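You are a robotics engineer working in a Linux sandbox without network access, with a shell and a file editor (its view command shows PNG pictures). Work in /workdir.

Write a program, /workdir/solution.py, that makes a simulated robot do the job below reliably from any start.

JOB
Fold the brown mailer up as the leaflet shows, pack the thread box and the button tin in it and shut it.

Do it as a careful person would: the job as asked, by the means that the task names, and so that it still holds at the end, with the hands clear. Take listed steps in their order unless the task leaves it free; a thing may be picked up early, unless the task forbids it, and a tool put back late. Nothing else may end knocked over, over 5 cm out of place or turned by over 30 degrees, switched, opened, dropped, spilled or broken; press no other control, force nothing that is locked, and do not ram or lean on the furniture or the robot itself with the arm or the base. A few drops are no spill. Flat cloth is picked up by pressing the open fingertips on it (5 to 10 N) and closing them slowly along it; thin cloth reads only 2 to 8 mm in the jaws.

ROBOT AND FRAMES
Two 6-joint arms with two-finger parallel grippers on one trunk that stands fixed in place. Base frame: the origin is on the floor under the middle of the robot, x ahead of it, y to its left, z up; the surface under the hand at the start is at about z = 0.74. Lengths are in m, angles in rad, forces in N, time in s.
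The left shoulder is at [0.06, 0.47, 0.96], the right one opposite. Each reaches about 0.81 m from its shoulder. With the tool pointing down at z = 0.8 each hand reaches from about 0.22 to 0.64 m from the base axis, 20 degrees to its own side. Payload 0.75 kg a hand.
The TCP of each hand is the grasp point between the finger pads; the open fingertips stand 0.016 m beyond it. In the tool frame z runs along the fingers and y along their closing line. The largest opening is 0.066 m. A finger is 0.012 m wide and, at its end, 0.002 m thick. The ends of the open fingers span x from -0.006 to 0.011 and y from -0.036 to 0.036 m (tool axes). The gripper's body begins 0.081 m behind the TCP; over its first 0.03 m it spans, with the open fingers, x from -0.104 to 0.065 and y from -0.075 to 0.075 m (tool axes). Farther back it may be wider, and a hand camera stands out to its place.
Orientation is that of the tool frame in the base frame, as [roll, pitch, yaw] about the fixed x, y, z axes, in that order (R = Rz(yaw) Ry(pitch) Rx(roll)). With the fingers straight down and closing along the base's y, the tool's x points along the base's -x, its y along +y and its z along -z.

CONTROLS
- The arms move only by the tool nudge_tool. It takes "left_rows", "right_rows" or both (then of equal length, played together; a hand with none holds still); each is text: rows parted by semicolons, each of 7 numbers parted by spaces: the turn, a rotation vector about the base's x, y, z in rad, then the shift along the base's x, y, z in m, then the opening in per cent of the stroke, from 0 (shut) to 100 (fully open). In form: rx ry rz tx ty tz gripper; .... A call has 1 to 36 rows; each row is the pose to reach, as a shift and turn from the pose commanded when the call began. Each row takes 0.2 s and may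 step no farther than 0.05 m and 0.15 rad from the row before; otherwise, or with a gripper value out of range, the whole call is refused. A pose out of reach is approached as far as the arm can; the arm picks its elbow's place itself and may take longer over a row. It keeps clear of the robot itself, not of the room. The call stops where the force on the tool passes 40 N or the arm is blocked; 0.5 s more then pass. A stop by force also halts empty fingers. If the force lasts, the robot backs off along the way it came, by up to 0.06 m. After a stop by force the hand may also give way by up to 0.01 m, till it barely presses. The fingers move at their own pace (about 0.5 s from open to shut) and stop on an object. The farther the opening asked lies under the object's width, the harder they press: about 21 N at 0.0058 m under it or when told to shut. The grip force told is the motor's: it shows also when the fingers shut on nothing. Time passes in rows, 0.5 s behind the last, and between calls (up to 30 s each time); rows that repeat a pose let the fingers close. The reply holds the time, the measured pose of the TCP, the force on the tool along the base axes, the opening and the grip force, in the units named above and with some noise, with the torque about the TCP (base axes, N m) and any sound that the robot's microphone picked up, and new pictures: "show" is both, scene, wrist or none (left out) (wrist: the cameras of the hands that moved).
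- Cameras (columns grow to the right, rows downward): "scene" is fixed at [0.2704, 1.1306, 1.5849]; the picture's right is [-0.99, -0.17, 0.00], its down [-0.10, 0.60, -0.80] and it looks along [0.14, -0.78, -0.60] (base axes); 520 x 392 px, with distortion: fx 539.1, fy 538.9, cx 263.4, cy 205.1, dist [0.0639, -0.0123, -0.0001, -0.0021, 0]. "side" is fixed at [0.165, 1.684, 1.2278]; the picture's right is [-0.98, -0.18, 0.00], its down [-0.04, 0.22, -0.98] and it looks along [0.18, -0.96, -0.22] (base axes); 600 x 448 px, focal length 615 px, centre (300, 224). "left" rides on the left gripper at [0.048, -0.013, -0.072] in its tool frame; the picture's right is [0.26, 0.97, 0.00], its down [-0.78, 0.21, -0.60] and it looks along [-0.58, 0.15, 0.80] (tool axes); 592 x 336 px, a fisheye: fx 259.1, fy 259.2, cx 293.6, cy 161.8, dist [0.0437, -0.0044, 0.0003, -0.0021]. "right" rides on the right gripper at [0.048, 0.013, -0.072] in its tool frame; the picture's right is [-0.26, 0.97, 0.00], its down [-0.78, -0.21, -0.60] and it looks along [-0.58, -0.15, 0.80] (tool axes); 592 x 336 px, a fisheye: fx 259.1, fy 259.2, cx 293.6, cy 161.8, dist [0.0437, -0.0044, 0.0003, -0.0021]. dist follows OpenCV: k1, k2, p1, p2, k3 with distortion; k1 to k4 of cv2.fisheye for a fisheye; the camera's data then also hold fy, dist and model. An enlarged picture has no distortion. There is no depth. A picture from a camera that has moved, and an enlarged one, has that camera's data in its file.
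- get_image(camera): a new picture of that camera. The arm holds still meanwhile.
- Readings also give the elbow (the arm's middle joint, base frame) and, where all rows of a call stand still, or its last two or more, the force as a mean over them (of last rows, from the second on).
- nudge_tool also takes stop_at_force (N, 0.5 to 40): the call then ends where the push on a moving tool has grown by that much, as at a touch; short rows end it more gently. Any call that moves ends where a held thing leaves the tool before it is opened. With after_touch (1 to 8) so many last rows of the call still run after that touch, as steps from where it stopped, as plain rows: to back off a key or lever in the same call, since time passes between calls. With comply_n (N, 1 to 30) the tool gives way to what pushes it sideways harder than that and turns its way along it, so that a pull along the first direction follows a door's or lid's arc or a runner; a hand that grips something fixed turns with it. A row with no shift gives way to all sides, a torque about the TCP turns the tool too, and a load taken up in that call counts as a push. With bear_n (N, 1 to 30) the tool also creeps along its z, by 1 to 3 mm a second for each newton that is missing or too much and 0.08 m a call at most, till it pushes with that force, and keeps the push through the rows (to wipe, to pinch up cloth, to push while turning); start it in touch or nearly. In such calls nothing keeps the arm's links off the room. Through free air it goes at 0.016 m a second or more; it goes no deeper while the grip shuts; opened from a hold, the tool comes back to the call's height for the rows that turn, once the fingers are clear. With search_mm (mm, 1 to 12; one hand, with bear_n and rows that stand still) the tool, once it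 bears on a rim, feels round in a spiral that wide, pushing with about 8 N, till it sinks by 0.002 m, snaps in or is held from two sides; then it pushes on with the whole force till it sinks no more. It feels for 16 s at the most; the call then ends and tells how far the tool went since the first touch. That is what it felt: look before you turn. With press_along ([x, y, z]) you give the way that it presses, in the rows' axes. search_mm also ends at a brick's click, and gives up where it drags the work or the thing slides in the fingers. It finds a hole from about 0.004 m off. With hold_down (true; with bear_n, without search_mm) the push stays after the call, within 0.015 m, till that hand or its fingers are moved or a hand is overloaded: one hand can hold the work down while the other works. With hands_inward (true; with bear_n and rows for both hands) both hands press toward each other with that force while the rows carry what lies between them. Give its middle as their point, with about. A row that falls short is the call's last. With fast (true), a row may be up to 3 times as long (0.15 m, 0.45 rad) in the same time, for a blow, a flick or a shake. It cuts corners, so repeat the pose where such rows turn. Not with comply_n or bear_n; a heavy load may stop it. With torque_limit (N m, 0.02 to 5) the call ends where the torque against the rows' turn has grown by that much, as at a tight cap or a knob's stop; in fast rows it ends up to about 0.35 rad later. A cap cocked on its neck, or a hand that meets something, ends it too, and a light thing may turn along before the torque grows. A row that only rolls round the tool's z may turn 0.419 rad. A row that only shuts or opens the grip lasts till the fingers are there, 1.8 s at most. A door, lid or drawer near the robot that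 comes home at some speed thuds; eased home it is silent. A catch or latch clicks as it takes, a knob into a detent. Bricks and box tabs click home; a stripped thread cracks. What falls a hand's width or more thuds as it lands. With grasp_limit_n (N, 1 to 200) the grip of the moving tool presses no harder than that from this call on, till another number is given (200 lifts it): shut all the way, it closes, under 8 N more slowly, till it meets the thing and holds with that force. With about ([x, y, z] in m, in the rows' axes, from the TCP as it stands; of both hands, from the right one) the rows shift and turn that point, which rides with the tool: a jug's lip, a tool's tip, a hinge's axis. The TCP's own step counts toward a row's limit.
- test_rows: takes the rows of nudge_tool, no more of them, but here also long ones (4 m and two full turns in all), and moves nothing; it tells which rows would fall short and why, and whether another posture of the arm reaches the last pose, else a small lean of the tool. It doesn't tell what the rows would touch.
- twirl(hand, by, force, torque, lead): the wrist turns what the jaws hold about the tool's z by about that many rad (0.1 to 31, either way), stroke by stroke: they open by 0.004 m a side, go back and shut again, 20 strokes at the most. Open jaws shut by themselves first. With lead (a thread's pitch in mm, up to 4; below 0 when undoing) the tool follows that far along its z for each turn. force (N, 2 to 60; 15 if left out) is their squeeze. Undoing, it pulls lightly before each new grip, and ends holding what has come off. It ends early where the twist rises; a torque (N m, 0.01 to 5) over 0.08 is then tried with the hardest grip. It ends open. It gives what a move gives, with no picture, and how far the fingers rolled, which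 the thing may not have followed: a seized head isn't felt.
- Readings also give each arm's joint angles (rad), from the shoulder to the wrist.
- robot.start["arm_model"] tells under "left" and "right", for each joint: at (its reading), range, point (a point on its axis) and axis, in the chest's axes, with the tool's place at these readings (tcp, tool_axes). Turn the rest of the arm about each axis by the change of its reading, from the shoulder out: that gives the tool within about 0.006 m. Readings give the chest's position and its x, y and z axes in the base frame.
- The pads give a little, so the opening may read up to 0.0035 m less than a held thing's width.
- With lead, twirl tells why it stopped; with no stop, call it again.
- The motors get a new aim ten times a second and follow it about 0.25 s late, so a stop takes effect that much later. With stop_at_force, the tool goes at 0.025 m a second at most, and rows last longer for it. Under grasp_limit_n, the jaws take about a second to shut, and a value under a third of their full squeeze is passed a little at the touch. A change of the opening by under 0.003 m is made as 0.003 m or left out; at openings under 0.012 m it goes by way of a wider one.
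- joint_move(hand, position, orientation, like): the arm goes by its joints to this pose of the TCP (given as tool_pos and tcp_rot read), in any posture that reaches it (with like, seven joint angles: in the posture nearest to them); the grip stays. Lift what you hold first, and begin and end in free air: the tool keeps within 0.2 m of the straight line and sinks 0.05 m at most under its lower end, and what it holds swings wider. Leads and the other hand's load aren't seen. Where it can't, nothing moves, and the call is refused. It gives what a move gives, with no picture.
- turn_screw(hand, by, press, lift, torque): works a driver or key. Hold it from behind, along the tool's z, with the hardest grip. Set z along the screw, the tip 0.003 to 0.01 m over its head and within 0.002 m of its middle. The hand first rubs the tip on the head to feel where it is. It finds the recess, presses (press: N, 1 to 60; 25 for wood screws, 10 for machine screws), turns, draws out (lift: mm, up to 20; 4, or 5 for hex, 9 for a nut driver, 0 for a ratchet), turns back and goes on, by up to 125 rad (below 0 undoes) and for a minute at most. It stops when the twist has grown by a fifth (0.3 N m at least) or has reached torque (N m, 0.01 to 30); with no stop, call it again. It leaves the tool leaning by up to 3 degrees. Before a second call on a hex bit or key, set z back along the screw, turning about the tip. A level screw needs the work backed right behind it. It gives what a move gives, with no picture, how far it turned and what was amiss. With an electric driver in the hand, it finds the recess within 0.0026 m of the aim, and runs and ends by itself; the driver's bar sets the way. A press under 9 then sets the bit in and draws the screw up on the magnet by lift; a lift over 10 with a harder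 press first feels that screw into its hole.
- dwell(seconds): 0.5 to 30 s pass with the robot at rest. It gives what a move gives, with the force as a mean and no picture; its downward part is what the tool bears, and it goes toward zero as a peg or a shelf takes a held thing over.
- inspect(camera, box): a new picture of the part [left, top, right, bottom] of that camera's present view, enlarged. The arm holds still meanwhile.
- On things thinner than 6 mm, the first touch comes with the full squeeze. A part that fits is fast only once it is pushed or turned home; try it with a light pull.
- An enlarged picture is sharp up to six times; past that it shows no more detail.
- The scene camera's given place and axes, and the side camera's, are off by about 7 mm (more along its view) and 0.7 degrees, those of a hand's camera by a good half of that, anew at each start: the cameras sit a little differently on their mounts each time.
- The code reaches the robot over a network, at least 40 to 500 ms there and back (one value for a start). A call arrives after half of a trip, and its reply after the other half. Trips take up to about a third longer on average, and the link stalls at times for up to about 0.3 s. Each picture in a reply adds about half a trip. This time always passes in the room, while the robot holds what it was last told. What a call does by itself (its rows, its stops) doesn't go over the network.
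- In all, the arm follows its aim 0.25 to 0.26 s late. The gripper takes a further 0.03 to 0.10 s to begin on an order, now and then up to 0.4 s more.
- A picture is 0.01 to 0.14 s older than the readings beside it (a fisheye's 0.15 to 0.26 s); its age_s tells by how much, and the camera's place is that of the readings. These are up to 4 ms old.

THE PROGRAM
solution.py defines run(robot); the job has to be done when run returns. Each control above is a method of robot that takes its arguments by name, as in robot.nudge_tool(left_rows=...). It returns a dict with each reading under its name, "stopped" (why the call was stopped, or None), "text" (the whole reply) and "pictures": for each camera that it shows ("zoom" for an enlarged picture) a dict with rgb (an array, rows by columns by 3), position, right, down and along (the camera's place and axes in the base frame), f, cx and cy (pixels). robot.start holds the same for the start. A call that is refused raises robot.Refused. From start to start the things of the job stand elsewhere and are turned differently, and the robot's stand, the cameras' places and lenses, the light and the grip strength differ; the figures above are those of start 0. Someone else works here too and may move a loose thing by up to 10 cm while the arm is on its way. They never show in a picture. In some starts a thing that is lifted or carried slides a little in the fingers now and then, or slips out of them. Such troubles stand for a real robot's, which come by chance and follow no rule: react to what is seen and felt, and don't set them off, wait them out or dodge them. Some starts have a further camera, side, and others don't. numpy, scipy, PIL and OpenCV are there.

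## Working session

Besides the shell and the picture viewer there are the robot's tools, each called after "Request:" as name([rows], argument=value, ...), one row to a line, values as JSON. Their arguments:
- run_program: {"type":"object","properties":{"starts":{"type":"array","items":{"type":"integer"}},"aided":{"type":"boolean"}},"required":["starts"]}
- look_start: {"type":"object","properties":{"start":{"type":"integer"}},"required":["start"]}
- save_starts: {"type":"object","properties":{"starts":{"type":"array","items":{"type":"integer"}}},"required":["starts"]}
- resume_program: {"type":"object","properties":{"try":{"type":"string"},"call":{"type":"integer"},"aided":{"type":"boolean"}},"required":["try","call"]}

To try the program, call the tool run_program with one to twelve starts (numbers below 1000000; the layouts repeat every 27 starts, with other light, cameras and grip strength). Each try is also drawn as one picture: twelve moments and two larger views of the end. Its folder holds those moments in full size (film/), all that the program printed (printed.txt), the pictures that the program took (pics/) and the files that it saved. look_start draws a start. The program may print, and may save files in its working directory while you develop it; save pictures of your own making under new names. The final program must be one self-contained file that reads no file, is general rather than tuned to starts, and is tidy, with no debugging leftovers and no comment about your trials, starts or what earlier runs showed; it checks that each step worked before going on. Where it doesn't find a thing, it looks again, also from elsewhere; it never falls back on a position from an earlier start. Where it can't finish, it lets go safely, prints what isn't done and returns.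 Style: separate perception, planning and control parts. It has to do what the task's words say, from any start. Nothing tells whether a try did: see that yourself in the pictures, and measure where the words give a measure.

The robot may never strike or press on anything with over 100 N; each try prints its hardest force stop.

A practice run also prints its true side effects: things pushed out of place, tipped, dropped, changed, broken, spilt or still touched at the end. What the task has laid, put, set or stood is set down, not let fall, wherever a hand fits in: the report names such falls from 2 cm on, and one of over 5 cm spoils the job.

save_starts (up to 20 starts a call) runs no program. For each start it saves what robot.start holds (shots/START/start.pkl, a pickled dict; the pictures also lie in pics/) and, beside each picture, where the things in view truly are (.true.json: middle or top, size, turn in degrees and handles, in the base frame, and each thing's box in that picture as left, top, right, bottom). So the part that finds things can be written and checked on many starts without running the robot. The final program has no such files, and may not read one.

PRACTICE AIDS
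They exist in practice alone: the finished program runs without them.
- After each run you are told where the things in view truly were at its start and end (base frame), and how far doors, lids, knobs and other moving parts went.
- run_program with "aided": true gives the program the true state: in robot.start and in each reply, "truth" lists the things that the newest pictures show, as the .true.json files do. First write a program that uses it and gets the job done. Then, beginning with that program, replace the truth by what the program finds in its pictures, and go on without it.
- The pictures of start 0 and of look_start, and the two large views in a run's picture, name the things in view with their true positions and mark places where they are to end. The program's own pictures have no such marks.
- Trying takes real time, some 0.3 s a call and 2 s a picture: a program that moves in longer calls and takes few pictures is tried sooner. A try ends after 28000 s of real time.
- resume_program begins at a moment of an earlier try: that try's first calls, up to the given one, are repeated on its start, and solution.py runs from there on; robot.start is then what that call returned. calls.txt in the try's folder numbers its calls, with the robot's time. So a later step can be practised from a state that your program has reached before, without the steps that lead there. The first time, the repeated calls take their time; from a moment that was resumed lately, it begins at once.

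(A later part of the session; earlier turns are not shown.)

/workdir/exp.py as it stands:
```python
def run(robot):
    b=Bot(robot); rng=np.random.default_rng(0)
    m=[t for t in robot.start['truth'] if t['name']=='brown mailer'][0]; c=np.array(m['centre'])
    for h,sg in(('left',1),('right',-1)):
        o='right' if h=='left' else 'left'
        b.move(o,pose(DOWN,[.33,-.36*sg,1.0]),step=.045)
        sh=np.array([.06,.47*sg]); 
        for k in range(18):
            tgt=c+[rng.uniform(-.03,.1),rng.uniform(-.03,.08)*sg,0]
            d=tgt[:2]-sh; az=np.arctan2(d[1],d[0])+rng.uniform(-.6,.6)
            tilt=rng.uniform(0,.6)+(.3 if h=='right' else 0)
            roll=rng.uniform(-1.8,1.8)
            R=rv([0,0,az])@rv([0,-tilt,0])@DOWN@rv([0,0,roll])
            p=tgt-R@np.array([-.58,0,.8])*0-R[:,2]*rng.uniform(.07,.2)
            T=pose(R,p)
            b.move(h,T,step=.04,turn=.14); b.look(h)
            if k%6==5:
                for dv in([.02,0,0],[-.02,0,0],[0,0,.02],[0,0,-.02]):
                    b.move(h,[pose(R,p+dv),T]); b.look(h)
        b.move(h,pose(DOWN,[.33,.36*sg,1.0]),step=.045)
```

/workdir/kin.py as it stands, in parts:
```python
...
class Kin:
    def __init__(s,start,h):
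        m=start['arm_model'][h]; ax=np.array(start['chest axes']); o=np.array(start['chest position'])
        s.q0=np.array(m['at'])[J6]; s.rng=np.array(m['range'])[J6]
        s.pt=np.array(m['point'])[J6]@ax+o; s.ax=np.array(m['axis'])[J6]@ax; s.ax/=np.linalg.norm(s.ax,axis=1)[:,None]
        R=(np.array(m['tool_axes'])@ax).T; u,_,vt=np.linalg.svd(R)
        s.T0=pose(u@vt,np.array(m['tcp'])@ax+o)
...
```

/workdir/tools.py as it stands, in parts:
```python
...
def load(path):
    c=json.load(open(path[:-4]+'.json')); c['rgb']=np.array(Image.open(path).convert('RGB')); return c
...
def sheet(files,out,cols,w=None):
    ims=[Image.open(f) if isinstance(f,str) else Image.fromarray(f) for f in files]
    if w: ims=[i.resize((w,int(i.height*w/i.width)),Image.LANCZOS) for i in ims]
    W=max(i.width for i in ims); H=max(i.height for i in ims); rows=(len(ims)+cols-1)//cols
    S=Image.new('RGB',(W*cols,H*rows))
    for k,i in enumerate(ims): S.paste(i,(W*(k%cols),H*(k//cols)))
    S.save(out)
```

```bash
cd /workdir
mkdir -p src; cat > src/a_geometry.py <<'E'
"""Fold a roll-end mailer, pack the thread box and the button tin in it and shut it."""
import cv2
import numpy as np
from scipy.ndimage import map_coordinates
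from scipy.optimize import least_squares
from scipy.spatial.transform import Rotation

# ---------------------------------------------------------------- geometry

MM = 0.001
TABLE_Z = 0.74
SIDES = {"left": 1, "right": -1}
UP = np.array([0.0, 0.0, 1.0])


class Failure(Exception):
    """A step of the job could not be done."""


def unit(v):
    v = np.asarray(v, float)
    return v / np.linalg.norm(v, axis=-1, keepdims=True)


def rot(vector):
    """Rotation matrix of a rotation vector."""
    x, y, z = vector
    angle = np.sqrt(x * x + y * y + z * z)
    if angle < 1e-12:
        return np.eye(3)
    k = np.array([[0, -z, y], [z, 0, -x], [-y, x, 0]]) / angle
    return np.eye(3) + np.sin(angle) * k + (1 - np.cos(angle)) * (k @ k)


def rotvec(matrix):
    return Rotation.from_matrix(matrix).as_rotvec()


def pose(rotation=np.eye(3), position=(0, 0, 0)):
    out = np.eye(4)
    out[:3, :3], out[:3, 3] = rotation, position
    return out


def twist(x):
    """Pose from a rotation vector followed by a shift."""
    return pose(rot(x[:3]), x[3:6])


def inverse(frame):
    return pose(frame[:3, :3].T, -frame[:3, :3].T @ frame[:3, 3])


def apply(frame, points):
    return np.asarray(points) @ frame[:3, :3].T + frame[:3, 3]


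def turn_about(point, vector):
    rotation = rot(vector)
    return pose(rotation, point - rotation @ point)


def shifted(frame, shift):
    return pose(frame[:3, :3], frame[:3, 3] + shift)


def between(a, b, part):
    turn = rotvec(b[:3, :3] @ a[:3, :3].T)
    return pose(rot(turn * part) @ a[:3, :3], a[:3, 3] + (b[:3, 3] - a[:3, 3]) * part)


def flat_pose(x, y, yaw, z):
    return pose(rot(UP * yaw), (x, y, z))


def wrap(angle):
    return (angle + np.pi) % (2 * np.pi) - np.pi


E
cat > src/b_models.py <<'E'
# ---------------------------------------------------------------- models

CARD = 3 * MM
OPENING = 0.066
TIP = np.array([2.5, 0, 17]) * MM  # middle between the fingertips, in the tool frame


class Panel:
    """A stiff panel of the blank. The mailer's frame has its origin in the middle of the
    floor panel, x toward the lid and y to the left; a positive angle folds a panel up."""

    def __init__(self, parent, pivot, outward, outline, creases):
        self.parent = parent
        self.pivot = np.append(pivot, 0) * MM
        self.outward = np.append(outward, 0).astype(float)
        self.axis = np.cross(self.outward, UP)
        self.outline = np.c_[outline, np.zeros(len(outline))] * MM
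        self.creases = creases  # indices of the outline's sides that are no cut edges


def mailer_panels():
    def both(half):
        return half + [(x, -y) for x, y in half[::-1]]

    def across(half):
        return half + [(-x, y) for x, y in half[::-1]]

    panels = {
        "floor": Panel(None, (0, 0), (0, 0), both([(-51.5, 88.2), (51.5, 88.2)]), {0, 1, 2, 3}),
        "front": Panel("floor", (-51.5, 0), (-1, 0),
                       both([(-101, 3), (-104, 8), (-110.5, 10), (-110.5, 85.5), (-51.5, 85.5)]), {3, 4, 5}),
        "back": Panel("floor", (51.5, 0), (1, 0), both([(51.5, 85.5), (110.4, 85.5)]), {0, 1, 2, 3}),
        "lid": Panel("back", (110.4, 0), (1, 0), both([(110.4, 77.5), (210.2, 77.5)]), {0, 1, 2, 3}),
        "tuck": Panel("lid", (210.2, 0), (1, 0),
                      both([(210.2, 72.7), (241, 72.6), (249.5, 70.9), (256.4, 66), (261.2, 59), (262.9, 51)]), {11}),
    }
    ear = [(55, 84.8), (55, 128.5), (58.5, 132), (93, 132), (107, 108), (108.5, 84.8)]
    wing = [(113.5, 76.8), (113.8, 83), (119.6, 97.3), (135, 112.8), (155, 126.6), (186, 126.6), (203.7, 76.8)]
    for side, s in SIDES.items():
        def add(name, parent, y, outline, creases):
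            panels[f"{side} {name}"] = Panel(parent, (0, s * y), (0, s), [(a, s * b) for a, b in outline], creases)

        add("outer", "floor", 88.2, across([(53, 88.2), (53, 147.2)]), {1, 3})
        add("top", f"{side} outer", 147.2, across([(49, 147.2), (49, 154.2)]), {1, 3})
        add("inner", f"{side} top", 154.2, across([(49, 154.2), (46, 211.3), (10, 211.3), (10, 214.3)]), {2, 3, 4, 7})
        add("front ear", "front", 84.8, [(-a, b) for a, b in ear], {5})
        add("back ear", "back", 84.8, ear, {5})
        add("wing", "lid", 76.8, wing, {6})
    return panels


PANELS = mailer_panels()


def panel_frames(angles):
    """Where each panel's part of the flat blank has gone, for crease angles in degrees."""
    frames = {}
    for name, panel in PANELS.items():
        if panel.parent is None:
            frames[name] = np.eye(4)
        else:
            turn = turn_about(panel.pivot, panel.axis * np.radians(angles.get(name, 0.0)))
            frames[name] = frames[panel.parent] @ turn
    return frames


def cut_edge_samples(spacing=4 * MM):
    """Points along the cut edges of the flat blank, their outward normals and their panels."""
    points, normals, names = [], [], []
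    for name, panel in PANELS.items():
        ring = panel.outline
        sense = np.sign(np.cross(ring, np.roll(ring, -1, 0))[:, 2].sum())
        for i, (a, b) in enumerate(zip(ring, np.roll(ring, -1, 0))):
            count = int(np.linalg.norm(b - a) / spacing)
            if i in panel.creases or count < 2:
                continue
            points += [a + (b - a) * (k + 0.5) / count for k in range(count)]
            normals += [sense * np.cross(unit(b - a), UP)] * count
            names += [name] * count
    return np.array(points), np.array(normals), np.array(names)


def inside_outline(outline, points):
    x, y = points[..., 0, None], points[..., 1, None]
    (x0, y0), (x1, y1) = outline[:, :2].T, np.roll(outline, -1, 0)[:, :2].T
    crosses = ((y0 > y) != (y1 > y)) & (x < x0 + (y - y0) * (x1 - x0) / (y1 - y0 + 1e-15))
    return crosses.sum(-1) % 2 == 1


def blank_border():
    """Samples of the flat blank's outer border, on its upper face."""
    points, normals, _ = cut_edge_samples()
    free = ~np.any([inside_outline(p.outline, points + 5 * MM * normals) for p in PANELS.values()], axis=0)
    return points[free] + UP * CARD / 2, normals[free]


def finger_border():
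    """Points and tangents of the open fingers' ends, as the hand's own camera sees them."""
    near, far, outer = np.array([[7.5, 33.3, 17.2], [-2.4, 33.3, 17.2], [7.5, 35.5, 17.2]]) * MM
    up_outer, up_far = np.array([0.208, 0.41, -1]), np.array([-0.348, 0.093, -1])
    rise, part = np.arange(3, 36, 2)[:, None] * MM, np.linspace(0.2, 0.8, 6)[:, None]
    points = np.vstack([outer + rise * up_outer, near + part * (far - near), far + rise * up_far])
    tangents = unit(np.vstack([0 * rise - up_outer, 0 * part + far - near, 0 * rise + up_far]))
    mirror = np.array([1, -1, 1])
    return np.vstack([points, points * mirror]), np.vstack([tangents, -tangents * mirror])


class Kinematics:
    """One arm's six joints. Poses are those of the TCP as the motors read it."""

    JOINTS = [0, 1, 3, 4, 5, 6]

    def __init__(self, start, side):
        model = start["arm_model"][side]
        axes, origin = np.array(start["chest axes"]), np.array(start["chest position"])
        self.home = np.array(model["at"])[self.JOINTS]
        self.limits = np.array(model["range"])[self.JOINTS]
        self.points = np.array(model["point"])[self.JOINTS] @ axes + origin
        self.axes = unit(np.array(model["axis"])[self.JOINTS] @ axes)
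        rotation = Rotation.from_matrix((np.array(model["tool_axes"]) @ axes).T).as_matrix()
        self.tool = pose(rotation, np.array(model["tcp"]) @ axes + origin)
        self.upright, self.points, self.axes = self.chain(np.zeros(6))
        self.tool, self.home = self.upright, np.zeros(6)
        self.shoulder, elbow, wrist = self.points[[1, 2, 4]]
        self.upper, self.fore = np.linalg.norm(elbow - self.shoulder), np.linalg.norm(wrist - elbow)
        self.crook = np.arctan2(*(elbow - self.shoulder)[[0, 2]])
        self.wrist = apply(inverse(self.upright), wrist)

    def chain(self, joints):
        frame, points, axes = np.eye(4), [], []
        for point, axis, angle in zip(self.points, self.axes, joints - self.home):
            points.append(apply(frame, point))
            axes.append(frame[:3, :3] @ axis)
            frame = frame @ turn_about(point, axis * angle)
        return frame @ self.tool, np.array(points), np.array(axes)

    def forward(self, joints):
        return self.chain(joints)[0]

    def jacobian(self, joints):
        tool, points, axes = self.chain(joints)
        return np.vstack([np.cross(axes, tool[:3, 3] - points).T, axes.T])

    def solve(self, tool):
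        """Joint angles for a pose, elbow up and wrist bent down; None if it is too far."""
        reach = apply(tool, self.wrist) - self.shoulder
        span = np.linalg.norm(reach)
        if not 0.1 < span < self.upper + self.fore - 2 * MM:
            return None
        azimuth, dip = np.arctan2(reach[1], reach[0]), np.arccos(reach[2] / span)
        upper = dip - np.arccos((self.upper ** 2 + span ** 2 - self.fore ** 2) / (2 * self.upper * span))
        fore = dip + np.arccos((self.fore ** 2 + span ** 2 - self.upper ** 2) / (2 * self.fore * span))
        rest = (rot(UP * azimuth) @ rot([0, fore, 0])).T @ tool[:3, :3] @ self.upright[:3, :3].T
        roll, bend = np.arctan2(rest[1, 2], rest[0, 2]), np.arccos(np.clip(rest[2, 2], -1, 1))
        spin = np.arctan2(rest[2, 1], -rest[2, 0])
        sense = np.sign(self.axes[:, 2])
        return np.array([sense[0] * azimuth, upper - self.crook, fore - upper + self.crook,
                         sense[3] * roll, bend, sense[5] * spin])

    def margin(self, joints):
        """How far a posture is from the joints' ends and from a straight wrist or elbow."""
        if joints is None:
            return -1.0
        ends = min((joints - self.limits[:, 0]).min(), (self.limits[:, 1] - joints).min())
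        return min(ends, joints[4] - 0.08, joints[2] - self.crook - 0.15)


E
cat > t.py <<'E'
exec(open('src/a_geometry.py').read()+open('src/b_models.py').read())
import pickle
np.set_printoptions(precision=4,suppress=True,linewidth=200)
for s in (0,20):
  d=pickle.load(open(f'shots/{s}/start.pkl','rb'))
  for h in SIDES:
    k=Kinematics(d,h); 
    if s==0: print(k.upright,k.points,k.axes,k.wrist,k.crook)
    rng=np.random.default_rng(0); e=[]
    for i in range(50):
        q=np.array([.8,.3,1.5,0,1,0])+rng.uniform(-1,1,6)*[.5,.4,.5,1.5,.8,2.9]
        T=k.forward(q); T2=k.forward(k.solve(T)); e.append(np.r_[k.solve(T)-q,(T2-T)[:3,3]])
    print(np.abs(e).max(0))
print(len(blank_border()[0]))
E
python3 t.py
```

```text
[[ 1.      0.001  -0.0009  0.1195]
 [-0.001   1.     -0.      0.47  ]
 [ 0.0009  0.      1.      1.7598]
 [ 0.      0.      0.      1.    ]] [[0.0601 0.4701 0.912 ]
 [0.0601 0.4701 0.96  ]
 [0.1196 0.4701 1.26  ]
 [0.1196 0.4701 1.4601]
 [0.1197 0.4701 1.56  ]
 [0.1196 0.4701 1.6647]] [[ 0.      0.     -1.    ]
 [ 0.0002  1.      0.    ]
 [ 0.0002  1.     -0.    ]
 [ 0.0001 -0.     -1.    ]
 [ 0.0002  1.     -0.    ]
 [ 0.      0.     -1.    ]] [-0.      0.0001 -0.1997] 0.19588316650664045
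[0.0004 0.0004 0.0005 0.0004 0.0003 0.0006 0.0002 0.0002 0.0001]
[[ 1.     -0.0004 -0.0009  0.1192]
 [ 0.0004  1.      0.0001 -0.4699]
 [ 0.0009 -0.0001  1.      1.7597]
 [ 0.      0.      0.      1.    ]] [[ 0.0599 -0.4699  0.9119]
 [ 0.0599 -0.4699  0.96  ]
 [ 0.1194 -0.4699  1.26  ]
 [ 0.1193 -0.4699  1.46  ]
 [ 0.1194 -0.4699  1.56  ]
 [ 0.1193 -0.4699  1.6647]] [[ 0.      0.      1.    ]
 [ 0.0003  1.      0.    ]
 [ 0.0003  1.      0.    ]
 [-0.0001  0.      1.    ]
 [ 0.0003  1.     -0.    ]
 [-0.      0.0001  1.    ]] [ 0.      0.     -0.1997] 0.19584542686476658
[0.0004 0.0004 0.001  0.0007 0.0003 0.0012 0.0003 0.0002 0.0002]
[0.0003 0.0005 0.001  0.001  0.0005 0.001  0.0001 0.0001 0.0001]
[0.0002 0.0003 0.0006 0.0007 0.0004 0.0008 0.0001 0.0001 0.0001]
343
```

```bash
cd /workdir; cat > src/c_perception.py <<'E'
# ---------------------------------------------------------------- perception

class Picture:
    """A camera picture with its lens; `frame` is the best known pose of the camera."""

    def __init__(self, data, frame=None):
        self.rgb = cv2.GaussianBlur(np.asarray(data["rgb"], np.float32), (0, 0), 0.6)
        self.told = pose(np.array([data["right"], data["down"], data["along"]], float).T, data["position"])
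        self.told[:3, :3] = Rotation.from_matrix(self.told[:3, :3]).as_matrix()
        self.frame = self.told if frame is None else frame
        self.focal = np.array([data["f"], data.get("fy", data["f"])])
        self.centre = np.array([data["cx"], data["cy"]])
        self.model, self.dist = data.get("model"), data.get("dist")
        self.bright = self.rgb.max(2)
        self.warmth = self.rgb[..., 0] - self.rgb[..., 2]

    def lens(self, points):
        """Pixels of points given in the camera's axes."""
        d = self.dist
        if self.model == "fisheye":
            radius = np.maximum(np.linalg.norm(points[..., :2], axis=-1), 1e-9)
            angle = np.minimum(np.arctan2(radius, points[..., 2]), 1.5)
            a2 = angle ** 2
            xy = points[..., :2] * (angle * (1 + a2 * (d[0] + a2 * (d[1] + a2 * (d[2] + a2 * d[3])))) / radius)[..., None]
        else:
            xy = np.clip(points[..., :2] / np.maximum(points[..., 2:], 1e-3), -1.5, 1.5)
            if d is not None:
                x, y, r2 = xy[..., 0], xy[..., 1], (xy ** 2).sum(-1)
                k = 1 + r2 * (d[0] + r2 * (d[1] + r2 * d[4]))
                xy = np.stack([x * k + 2 * d[2] * x * y + d[3] * (r2 + 2 * x * x),
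                               y * k + d[2] * (r2 + 2 * y * y) + 2 * d[3] * x * y], -1)
        return xy * self.focal + self.centre

    def project(self, points):
        return self.lens(apply(inverse(self.frame), points))

    def shows(self, pixels, border=3):
        height, width = self.bright.shape
        within = (pixels > border).all(-1) & (pixels < np.array([width, height]) - 1 - border).all(-1)
        if self.model == "fisheye":
            within &= np.linalg.norm(pixels - self.centre, axis=-1) < 0.485 * width
        return within


def sample(image, pixels):
    return map_coordinates(image, [pixels[..., 1], pixels[..., 0]], order=1, mode="nearest")


def image_normals(picture, view, points, tangents):
    """Pixels of points on an edge, seen through `view`, and the edge's normals there."""
    pixels = picture.lens(apply(view, points))
    along = unit(picture.lens(apply(view, points + 0.5 * MM * tangents)) - pixels)
    return pixels, np.stack([-along[:, 1], along[:, 0]], 1)


def peak_of(scores, steps):
    """Place and height of each row's highest score."""
    rows, k = np.arange(len(scores)), scores.argmax(1).clip(1, scores.shape[1] - 2)
    before, top, after = scores[rows, k - 1], scores[rows, k], scores[rows, k + 1]
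    part = np.clip(0.5 * (before - after) / np.minimum(before - 2 * top + after, -1e-6), -1, 1)
    return steps[k] + part * (steps[1] - steps[0]), top * (before > 0) * (after > 0)


MOUNT_SPREAD = np.array([0.005] * 3 + [0.004] * 3)


def find_mount(picture, mount):
    """The hand camera's place on the tool, from the open fingers in its picture.
    Returns the place and a square root of its information, or None."""
    points, tangents = finger_border()
    view = inverse(mount)
    pixels, normals = image_normals(picture, view, points, tangents)
    dark = np.minimum(picture.bright, 140)
    shifts = np.stack(np.meshgrid(*[np.arange(-36.0, 37)] * 2), -1).reshape(-1, 1, 2)
    target = pixels.copy()
    for finger in np.split(np.arange(len(points)), 2):
        at, out = pixels[finger] + shifts, 3 * normals[finger]
        target[finger] += shifts[(sample(dark, at + out) - sample(dark, at - out)).sum(1).argmax()]

    def seen(x):
        return picture.lens(apply(inverse(mount @ twist(x)), points))

    fit = least_squares(lambda x: np.r_[(seen(x) - target).ravel() / 4, x / MOUNT_SPREAD],
                        np.zeros(6), x_scale=MOUNT_SPREAD)
    for reach in (6, 3, 2):
        pixels, normals = image_normals(picture, inverse(mount @ twist(fit.x)), points, tangents)
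        steps = np.arange(-reach, reach + 0.1, 0.25)
        line = pixels[:, None] + steps[:, None] * normals[:, None]
        offset, height = peak_of(sample(picture.bright, line + normals[:, None])
                                 - sample(picture.bright, line - normals[:, None]), steps)
        good, target = height > 25, pixels + offset[:, None] * normals
        fit = least_squares(lambda x: np.r_[((seen(x) - target) * normals).sum(1)[good] / 1.2, x / MOUNT_SPREAD],
                            fit.x, x_scale=MOUNT_SPREAD, loss="soft_l1")
    if good.sum() < 55 or np.median(np.abs(fit.fun[:-6])) > 0.6:
        return None
    return mount @ twist(fit.x), np.linalg.cholesky(fit.jac.T @ fit.jac).T


BORDER, BORDER_NORMALS = blank_border()


def card_evidence(picture, points):
    """Near 1 where the picture shows card, near -1 where it shows the table, else 0."""
    pixels = picture.project(points)
    rgb = np.stack([sample(picture.rgb[..., k], pixels) for k in range(3)], -1)
    bright = rgb.max(-1) + 1
    evidence = np.clip(((rgb[..., 0] - rgb[..., 2]) / bright - 0.08) / 0.15, -1, 1)
    return evidence * (bright > 70) * picture.shows(pixels)


def search_blank(pictures, centre, reach, yaws):
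    """Best place of the flat blank on the table near `centre`, and its score up to 1."""
    cell, half = 3 * MM, 0.29
    steps = np.arange(-reach - half, reach + half, cell)
    grid = np.stack([*np.meshgrid(centre[0] + steps, centre[1] + steps, indexing="ij"),
                     np.full((len(steps),) * 2, TABLE_Z + CARD)], -1)
    evidence = np.mean([card_evidence(p, grid) for p in pictures], axis=0).astype(np.float32)
    size, best = int(2 * half / cell), (-1.0, None)
    for yaw in yaws:
        pattern = np.zeros((size, size), np.float32)
        for depth in (-14, -7, 7, 14):
            spots = (BORDER - depth * MM * BORDER_NORMALS) @ rot(UP * yaw).T
            np.add.at(pattern, tuple(np.round((spots[:, :2] + half) / cell).astype(int).T), np.sign(depth))
        scores = cv2.matchTemplate(evidence, pattern, cv2.TM_CCORR) / (4 * len(BORDER))
        i, j = np.unravel_index(scores.argmax(), scores.shape)
        if scores[i, j] > best[0]:
            best = scores[i, j], flat_pose(*grid[i, j, :2] + half, yaw, TABLE_Z + CARD / 2)
    return best[1], best[0]


def fit_blank(picture, mailer):
    """The camera's pose in the mailer's frame, from the flat blank's border.
    Returns the pose and its covariance (as a twist in the camera's axes), or None."""
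    camera = inverse(mailer) @ picture.frame
    tangents = np.cross(BORDER_NORMALS, UP)
    for reach in (14, 9, 5, 3, 2):
        pixels, normals = image_normals(picture, inverse(camera), BORDER, tangents)
        outward = picture.lens(apply(inverse(camera), BORDER + MM * BORDER_NORMALS)) - pixels
        normals *= np.sign((outward * normals).sum(1))[:, None]
        steps = np.arange(-reach, reach + 0.1, 0.5)
        line, n = pixels[:, None] + steps[:, None] * normals[:, None], normals[:, None]
        card_to_table = ((sample(picture.warmth, line - 3 * n) > 25) & (sample(picture.warmth, line + 3 * n) < 12)
                         & (sample(picture.bright, line + 3 * n) > 70))
        offset, height = peak_of((sample(picture.warmth, line - n) - sample(picture.warmth, line + n)) * card_to_table, steps)
        good = (height > 15) & picture.shows(pixels)
        if good.sum() < 50:
            return None
        target = pixels + offset[:, None] * normals

        def misses(x):
            seen = picture.lens(apply(inverse(camera @ twist(x)), BORDER[good]))
            return ((seen - target[good]) * normals[good]).sum(1)

        fit = least_squares(misses, np.zeros(6), loss="cauchy", f_scale=max(0.5, reach / 6), x_scale=[0.1] * 3 + [0.02] * 3)
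        camera = camera @ twist(fit.x)
    if np.median(np.abs(fit.fun)) > 0.6:
        return None
    return camera, np.linalg.inv(fit.jac.T @ fit.jac + 1e-3 * np.eye(6))


def calibrate(hands, views, mailers):
    """Fit the arms' joint offsets, the cameras' mounts and the places of the blank to the
    views, each a tuple (side, joints, index of the blank's place, camera pose, covariance).
    Updates the hands and returns the places and each view's miss."""
    slack = np.diag(np.square([0.003] * 3 + [0.0008] * 3))
    weights = [np.linalg.cholesky(np.linalg.inv(view[4] + slack)).T for view in views]
    sides = list(hands)

    def unpack(x):
        arms = {side: x[12 * i:12 * i + 12] for i, side in enumerate(sides)}
        places = [shifted(m @ twist([0, 0, p[2], p[0], p[1], 0]), UP * (TABLE_Z + CARD / 2 + x[24] - m[2, 3]))
                  for m, p in zip(mailers, x[25:].reshape(-1, 3))]
        return arms, places

    def misses(x):
        arms, places = unpack(x)
        out = []
        for (side, joints, place, camera, _), weight in zip(views, weights):
            hand, arm = hands[side], arms[side]
            model = hand.kinematics.forward(joints + arm[:6]) @ hand.seen_mount @ twist(arm[6:])
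            miss = inverse(places[place] @ camera) @ model
            out.append(weight @ np.r_[rotvec(miss[:3, :3]), miss[:3, 3]])
        for side, arm in arms.items():
            out += [arm[:6] / [0.012, 0.012, 0.012, 0.04, 0.04, 0.04], hands[side].mount_weight @ arm[6:]]
        return np.concatenate(out + [x[24:25] / 0.003, x[25:] / 0.2])

    fit = least_squares(misses, np.zeros(25 + 3 * len(mailers)), loss="soft_l1", f_scale=2.0, x_scale=0.01)
    arms, places = unpack(fit.x)
    for side, arm in arms.items():
        hands[side].offsets, hands[side].mount = arm[:6], hands[side].seen_mount @ twist(arm[6:])
    return places, np.linalg.norm(fit.fun[:6 * len(views)].reshape(-1, 6), axis=1)


E
cat > src/e_control.py <<'E'
# ---------------------------------------------------------------- control

FRICTION = np.array([3, 13, 11, 6, 8, 8]) * 1e-3  # how far each joint trails its command, rad
ROW_TIME = 0.2
DOWN = np.diag([-1.0, 1.0, -1.0])


class Hand:
    """One arm. Poses given to it are true poses of the point between the fingertips."""

    def __init__(self, side, start):
        self.side = side
        self.kinematics = Kinematics(start, side)
        self.offsets, self.trim, self.heading = np.zeros(6), np.zeros(6), np.zeros(6)
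        self.read(start)
        self.aim, self.grip = self.joints.copy(), 100.0
        self.told_mount = inverse(self.kinematics.forward(self.joints)) @ Picture(start["pictures"][side]).told
        self.mount = self.seen_mount = self.told_mount
        self.mount_weight = np.diag(1 / MOUNT_SPREAD)
        self.command = self.kinematics.forward(self.joints + self.sag(self.joints))

    def read(self, reply):
        self.joints = np.array(reply[f"{self.side}_joint angles"])[Kinematics.JOINTS]
        self.width = reply[f"{self.side}_gripper_width"]
        self.force = np.array(reply[f"{self.side}_ft_force"])

    def tip_at(self, joints):
        return self.kinematics.forward(joints + self.offsets) @ pose(position=TIP)

    def joints_for(self, tip):
        joints = self.kinematics.solve(tip @ pose(position=-TIP))
        return None if joints is None else joints - self.offsets

    def margin(self, tip):
        return self.kinematics.margin(self.joints_for(tip))

    @property
    def tip(self):
        return self.tip_at(self.joints)

    @property
    def goal(self):
        return self.tip_at(self.aim)

    @property
    def camera(self):
        return self.kinematics.forward(self.joints + self.offsets) @ self.mount

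    def sag(self, joints):
        """What to add to the joints' command against their sagging under the arm's weight."""
        upper, fore = np.sin(joints[1] + self.kinematics.crook), np.sin(joints[1] + joints[2])
        return -np.array([0, 0.012 * upper + 0.009 * fore, 0.007 * fore, 0, 0, 0])

    def command_for(self, joints):
        """Take `joints` as the next aim; the pose to command for it, leading each joint by its friction."""
        self.heading = np.clip(self.heading + (joints - self.aim) / 0.003, -1, 1)
        self.aim = joints
        return self.kinematics.forward(joints + self.sag(joints) + self.trim + FRICTION * self.heading)

    def line(self, tips, speed=0.1):
        """Joint angles, row by row, along straight lines through the poses."""
        rows, last = [], self.goal
        for tip in tips:
            turn = np.linalg.norm(rotvec(tip[:3, :3] @ last[:3, :3].T))
            way = max(np.linalg.norm(tip[:3, 3] - last[:3, 3]), turn * 0.1)
            count = max(1, int(np.ceil(max(way / (speed * ROW_TIME), turn / 0.1) - 0.01)))
            rows += [self.joints_for(between(last, tip, (k + 1) / count)) for k in range(count)]
            last = tip
        if min(self.kinematics.margin(joints) for joints in rows) < 0:
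            raise Failure(f"the {self.side} hand cannot reach {np.round(last[:3, 3], 3)}")
        return rows

    def swing(self, tip):
        """Joint angles, row by row, on the joints' direct way to a pose."""
        if self.margin(tip) < 0:
            raise Failure(f"the {self.side} hand cannot reach {np.round(tip[:3, 3], 3)}")
        change = self.joints_for(tip) - self.aim
        rates = [self.kinematics.jacobian(self.aim + part * change) @ change for part in np.linspace(0, 1, 5)]
        count = int(max(max(np.linalg.norm(r[:3]) / 0.033, np.linalg.norm(r[3:]) / 0.11) for r in rates)) + 1
        return [self.aim + change * (k + 1) / count for k in range(count)]


class Arms:
    """Both arms and the cameras."""

    def __init__(self, robot):
        self.robot = robot
        self.hands = {side: Hand(side, robot.start) for side in SIDES}
        self.left, self.right = self.hands["left"], self.hands["right"]
        self.fixed = {name: np.eye(4) for name in ("scene", "side") if name in robot.start["pictures"]}
        self.reply = None

    def take(self, reply):
        self.reply = reply
        for hand in self.hands.values():
            hand.read(reply)

    def anchor(self, hand):
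        """Make the commanded pose known by giving it outright."""
        hand.command = hand.command_for(hand.aim)
        self.take(self.robot.joint_move(hand=hand.side, position=hand.command[:3, 3].tolist(),
                                        orientation=Rotation.from_matrix(hand.command[:3, :3]).as_euler("xyz").tolist(),
                                        like=np.insert(hand.aim, 2, 0.0).tolist()))

    def play(self, paths, **options):
        """Run rows of joint angles; `paths` maps hands to their rows."""
        count = max(len(path) for path in paths.values())
        for first in range(0, count, 36):
            rows = {}
            for hand, path in paths.items():
                begin, text = hand.command, []
                for k in range(first, min(first + 36, count)):
                    hand.command = hand.command_for(path[min(k, len(path) - 1)])
                    turn = rotvec(hand.command[:3, :3] @ begin[:3, :3].T)
                    text.append(" ".join(f"{x:.6f}" for x in (*turn, *(hand.command - begin)[:3, 3], hand.grip)))
                rows[f"{hand.side}_rows"] = ";".join(text)
            self.take(self.robot.nudge_tool(**rows, **options))
            if self.reply["stopped"] or "out of reach" in self.reply["text"]:
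                raise Failure(f"a move fell short: {self.reply['stopped'] or self.reply['text']}")

    def move(self, hand, *tips, speed=0.1, **options):
        self.play({hand: hand.line(tips, speed)}, **options)

    def swing(self, hand, tip):
        self.play({hand: hand.swing(tip)})

    def set_grip(self, hand, width, **options):
        hand.grip = float(np.clip(100 * width / OPENING, 0, 100))
        self.play({hand: [hand.aim] * 3}, **options)

    def settle(self, hand, tolerance=1.2 * MM):
        """In free air, trim the command until the hand is where it is aimed."""
        for _ in range(3):
            miss = hand.aim - hand.joints
            if np.linalg.norm((hand.tip - hand.goal)[:3, 3]) < tolerance:
                break
            hand.trim += np.clip(miss, -0.02, 0.02)
            self.play({hand: [hand.aim] * 2})

    def look(self, name):
        picture = Picture(self.robot.get_image(camera=name)["pictures"][name])
        if name in self.hands:
            hand = self.hands[name]
            picture.frame = hand.camera
        else:
            picture.frame = picture.told @ self.fixed[name]
        return picture


E
cat > dev.py <<'E'
# ---- development harness
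import pickle, zlib, base64, json
np.set_printoptions(precision=1, suppress=True, linewidth=200)
class Spy:
    def __init__(s, robot, calls=0): s._r=robot; s.start=robot.start; s.Refused=robot.Refused; s.calls=calls; s.log=[]; s.truth={}; s.arms=None; s._t(robot.start)
    def _t(s,r):
        for t in r.get('truth',[]): s.truth[t['name'].replace('brown mailer ','')]=dict(t,call=s.calls)
    def __getattr__(s,n):
        f=getattr(s._r,n)
        def g(**kw):
            r=f(**kw); s.calls+=1; s._t(r)
            e=dict(call=s.calls,fn=n,kw={k:v for k,v in kw.items() if not k.endswith('rows')},moved=[k[:-5] for k in kw if k.endswith('rows')],r={k:v for k,v in r.items() if k!='pictures'})
            if s.arms: e['hands']={k:dict(aim=h.aim.copy(),cmd=h.command.copy(),heading=h.heading.copy(),trim=h.trim.copy(),offsets=h.offsets.copy(),mount=h.mount.copy(),joints=h.joints.copy()) for k,h in s.arms.hands.items()}
            s.log.append(e)
            if 'text' in r:
                for l in r['text'].split('\n'):
                    if any(w in l for w in('sound','click','thud','heard')): print('  [%d] %s'%(s.calls,l))
            return r
        return g
def dumpobj(o):
    if isinstance(o,(Hand,Kinematics,Arms)) or type(o).__name__ in('Job','Mailer','Good'):
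        return ('@',type(o).__name__,{k:dumpobj(v) for k,v in o.__dict__.items() if k not in('robot','reply','left','right')})
    if isinstance(o,dict): return {k:dumpobj(v) for k,v in o.items()}
    if isinstance(o,Picture): return None
    return o
def loadobj(o):
    if isinstance(o,tuple) and len(o)==3 and isinstance(o[0],str) and o[0]=='@':
        x=object.__new__(globals()[o[1]]); x.__dict__.update({k:loadobj(v) for k,v in o[2].items()})
        if o[1]=='Arms': x.left,x.right=x.hands['left'],x.hands['right']
        return x
    if isinstance(o,dict): return {k:loadobj(v) for k,v in o.items()}
    return o
def checkpoint(job,name):
    sp=job.arms.robot; pickle.dump((sp.calls,dumpobj(job)),open(f'ck_{name}.pkl','wb')); print('CK',name,sp.calls)
def begin(robot):
    if STATE:
        calls,o=pickle.loads(zlib.decompress(base64.b64decode(STATE))); job=loadobj(o); sp=Spy(robot,calls); job.arms.robot=sp; job.arms.reply=None
    else:
        sp=Spy(robot); job=Job(sp)
    sp.arms=job.arms; return job
def truth(job,cams=('scene',),names=None,tag=''):
    sp=job.arms.robot; c0=sp.calls
    for c in cams: sp.get_image(camera=c)
    out={k:t for k,t in sp.truth.items() if t['call']>c0}
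    m=out.get('brown mailer')
    sh=lambda k:''.join(w[0] for w in k.split()).upper() if ' ' in k else k
    print('T[%d]'%sp.calls,tag,(m['centre'],m['yaw']+90,m['tilt']) if m else '',' '.join('%s=%.0f'%(sh(k),t['now']) for k,t in sorted(out.items()) if 'now' in t and (abs(t['now'])>.7 if names is None else k in names)))
    return out
def rel(job,hand):
    M=inverse(job.mailer.frame); return '%s tip %s goal %s F %s w %.1f'%(hand.side[0],apply(M,hand.tip[:3,3])*1000,apply(M,hand.goal[:3,3])*1000,M[:3,:3]@hand.force,hand.width*1000)
def run(robot):
    job=begin(robot)
    try: experiment(job)
    except Failure as e: print('FAILURE',e)
    finally: pickle.dump(job.arms.robot.log,open('log.pkl','wb'))
E
cat > build.py <<'E'
import sys,glob,zlib,base64,pickle
# build.py final | build.py exp.py [checkpoint.pkl]
src=''.join(open(f).read() for f in sorted(glob.glob('src/*.py')))
if sys.argv[1]!='final':
    st=''
    if len(sys.argv)>2:
        b=open(sys.argv[2],'rb').read(); st=base64.b64encode(zlib.compress(b)).decode(); print('resume at call',pickle.loads(b)[0])
    src+='\nSTATE=%r\n'%st+open('dev.py').read()+open(sys.argv[1]).read()
compile(src,'solution.py','exec')
open('solution.py','w').write(src.rstrip()+'\n')
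E
cat > load.py <<'E'
import glob,pickle
exec(''.join(open(f).read() for f in sorted(glob.glob('/workdir/src/*.py'))))
STATE=''
exec(open('/workdir/dev.py').read())
from tools import load as loadpic, sheet
def shot(s): return pickle.load(open(f'/workdir/shots/{s}/start.pkl','rb'))
def shot_truth(s):
    th={}
    for f in glob.glob(f'/workdir/shots/{s}/pics/*.true.json'):
        for t in json.load(open(f))['things']: th[t['name']]=t
    return th
E
cat > t.py <<'E'
from load import *
import time
for s in range(27):
    d=shot(s); m=shot_truth(s)['brown mailer']; t=time.time()
    P={k:Picture(v) for k,v in d['pictures'].items()}
    M,sc=search_blank([P[k] for k in('scene','left','right')],(.35,.1),.25,np.radians(np.arange(-60,61,4)))
    out=[]
    for k in('scene','side','left','right'):
        M1,s1=search_blank([P[k]],M[:2,3],.04,rotvec(M[:3,:3])[2]+np.radians(np.arange(-9,10,3)))
        f=fit_blank(P[k],M1); out.append('%s %.2f %s'%(k,s1,'-' if f is None else np.sqrt(np.diag(f[1])[3:].sum()*1e6).round()))
    mo=[find_mount(P[h],Hand(h,d).mount) is not None for h in SIDES]
    print(s,(M[:2,3]-m['centre'][:2])*1000,round(np.degrees(rotvec(M[:3,:3])[2])-m['yaw']-90),'%.2f'%sc,out,mo,'%.1f'%(time.time()-t))
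E
python3 t.py
```

```text
0 [-2. -2.] 1 0.34 ['scene 0.69 6.0', 'side 0.59 6.0', 'left 0.68 3.0', 'right 0.24 10.0'] [True, True] 0.5
1 [  0. -18.] 4 0.29 ['scene 0.65 21.0', 'side 0.82 3.0', 'left 0.46 3.0', 'right 0.41 5.0'] [True, True] 0.4
2 [-7.  8.] 2 0.39 ['scene 0.87 9.0', 'side 0.84 4.0', 'left 0.56 2.0', 'right 0.31 5.0'] [True, True] 0.4
3 [-12.   9.] -1 0.37 ['scene 0.88 5.0', 'side 0.85 3.0', 'left 0.76 2.0', 'right 0.27 4.0'] [True, True] 0.4
4 [7. 6.] 1 0.36 ['scene 0.66 5.0', 'side 0.58 5.0', 'left 0.42 4.0', 'right 0.30 5.0'] [True, True] 0.5
5 [-11. -17.] 0 0.30 ['scene 0.75 6.0', 'side 0.71 4.0', 'left 0.44 3.0', 'right 0.14 -'] [True, True] 0.5
6 [ 0. -3.] 3 0.34 ['scene 0.53 11.0', 'side 0.71 7.0', 'left 0.55 3.0', 'right 0.28 8.0'] [True, True] 0.4
7 [  3. -10.] 1 0.39 ['scene 0.75 10.0', 'side 0.86 2.0', 'left 0.40 6.0', 'right 0.21 10.0'] [True, True] 0.5
8 [ 11. -26.] -1 0.33 ['scene 0.75 12.0', 'side 0.74 3.0', 'left 0.53 3.0', 'right 0.00 -'] [True, True] 0.4
9 [1. 9.] 1 0.42 ['scene 0.73 4.0', 'side 0.60 7.0', 'left 0.50 3.0', 'right 0.24 13.0'] [True, True] 0.5
10 [ 3. 10.] 2 0.31 ['scene 0.46 14.0', 'side 0.67 4.0', 'left 0.53 2.0', 'right 0.31 5.0'] [True, True] 0.5
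11 [ -5. -12.] 2 0.25 ['scene 0.47 15.0', 'side 0.79 4.0', 'left 0.49 4.0', 'right 0.25 11.0'] [True, True] 0.4
12 [ 2. -3.] 1 0.42 ['scene 0.55 6.0', 'side 0.81 2.0', 'left 0.62 2.0', 'right 0.36 5.0'] [True, True] 0.5
13 [0. 0.] -1 0.40 ['scene 0.71 7.0', 'side 0.77 3.0', 'left 0.44 4.0', 'right 0.28 7.0'] [True, True] 0.4
14 [14. 13.] 2 0.25 ['scene 0.55 16.0', 'side 0.64 4.0', 'left 0.34 9.0', 'right 0.28 4.0'] [True, True] 0.4
15 [1. 2.] 0 0.43 ['scene 0.83 9.0', 'side 0.88 3.0', 'left 0.50 2.0', 'right 0.33 7.0'] [True, True] 0.4
16 [3. 8.] -2 0.44 ['scene 0.76 4.0', 'side 0.52 19.0', 'left 0.45 4.0', 'right 0.26 7.0'] [True, True] 0.5
17 [11.  5.] -1 0.49 ['scene 0.85 6.0', 'side 0.79 2.0', 'left 0.57 2.0', 'right 0.37 4.0'] [True, True] 0.4
18 [19. -1.] -2 0.31 ['scene 0.79 8.0', 'side 0.81 3.0', 'left 0.70 2.0', 'right 0.32 6.0'] [True, True] 0.4
19 [8. 6.] 0 0.35 ['scene 0.51 8.0', 'side 0.78 2.0', 'left 0.56 2.0', 'right 0.21 10.0'] [True, True] 0.4
20 [ 5. 10.] -2 0.37 ['scene 0.69 6.0', 'side 0.75 6.0', 'left 0.60 3.0', 'right 0.29 10.0'] [True, True] 0.4
21 [ 1. -9.] 2 0.38 ['scene 0.69 5.0', 'side 0.68 7.0', 'left 0.61 2.0', 'right 0.27 10.0'] [True, True] 0.4
22 [ 3. -1.] 0 0.38 ['scene 0.85 5.0', 'side 0.75 3.0', 'left 0.47 3.0', 'right 0.38 5.0'] [True, True] 0.4
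23 [ 9. -1.] 0 0.34 ['scene 0.68 7.0', 'side 0.67 4.0', 'left 0.46 4.0', 'right 0.36 6.0'] [True, True] 0.4
24 [  5. -23.] 1 0.38 ['scene 0.64 6.0', 'side 0.64 4.0', 'left 0.50 3.0', 'right 0.36 6.0'] [True, True] 0.4
25 [21. -9.] 2 0.25 ['scene 0.41 -', 'side 0.62 2.0', 'left 0.55 3.0', 'right 0.27 6.0'] [True, True] 0.4
26 [7. 5.] -2 0.30 ['scene 0.44 15.0', 'side 0.59 2.0', 'left 0.48 3.0', 'right 0.38 6.0'] [True, True] 0.4
```

```bash
cd /workdir; cat > t.py <<'E'
from load import *
def top(P,z,res=.002):
    x=np.arange(.85,0,-res); y=np.arange(.55,-.45,-res); X,Y=np.meshgrid(x,y,indexing='ij')
    p=P.project(np.stack([X,Y,X*0+z],-1)); im=np.stack([sample(P.rgb[...,k],p) for k in range(3)],-1)*P.shows(p)[...,None]
    im=im.astype(np.uint8).copy()
    for k in range(1,9): cv2.line(im,(0,int((.85-k/10)/res)),(500,int((.85-k/10)/res)),(255,255,0),1) if k in(2,6) else 0
    cv2.line(im,(275,0),(275,425),(255,255,0),1)
    return im
ims=[top(Picture(shot(s)['pictures'][c]),.742) for s,c in((4,'scene'),(7,'scene'),(23,'scene'),(16,'scene'),(1,'side'),(17,'scene'),(10,'side'),(12,'scene'))]
sheet(ims,'v/a.png',4)
# platform: triangulate its front top/bottom edge from start 4 and 23 side pictures
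sheet([shot(4)['pictures']['side']['rgb'],shot(1)['pictures']['scene']['rgb'],shot(6)['pictures']['scene']['rgb']],'v/b.png',3)
E
python3 t.py
```

```text
(no output)
```

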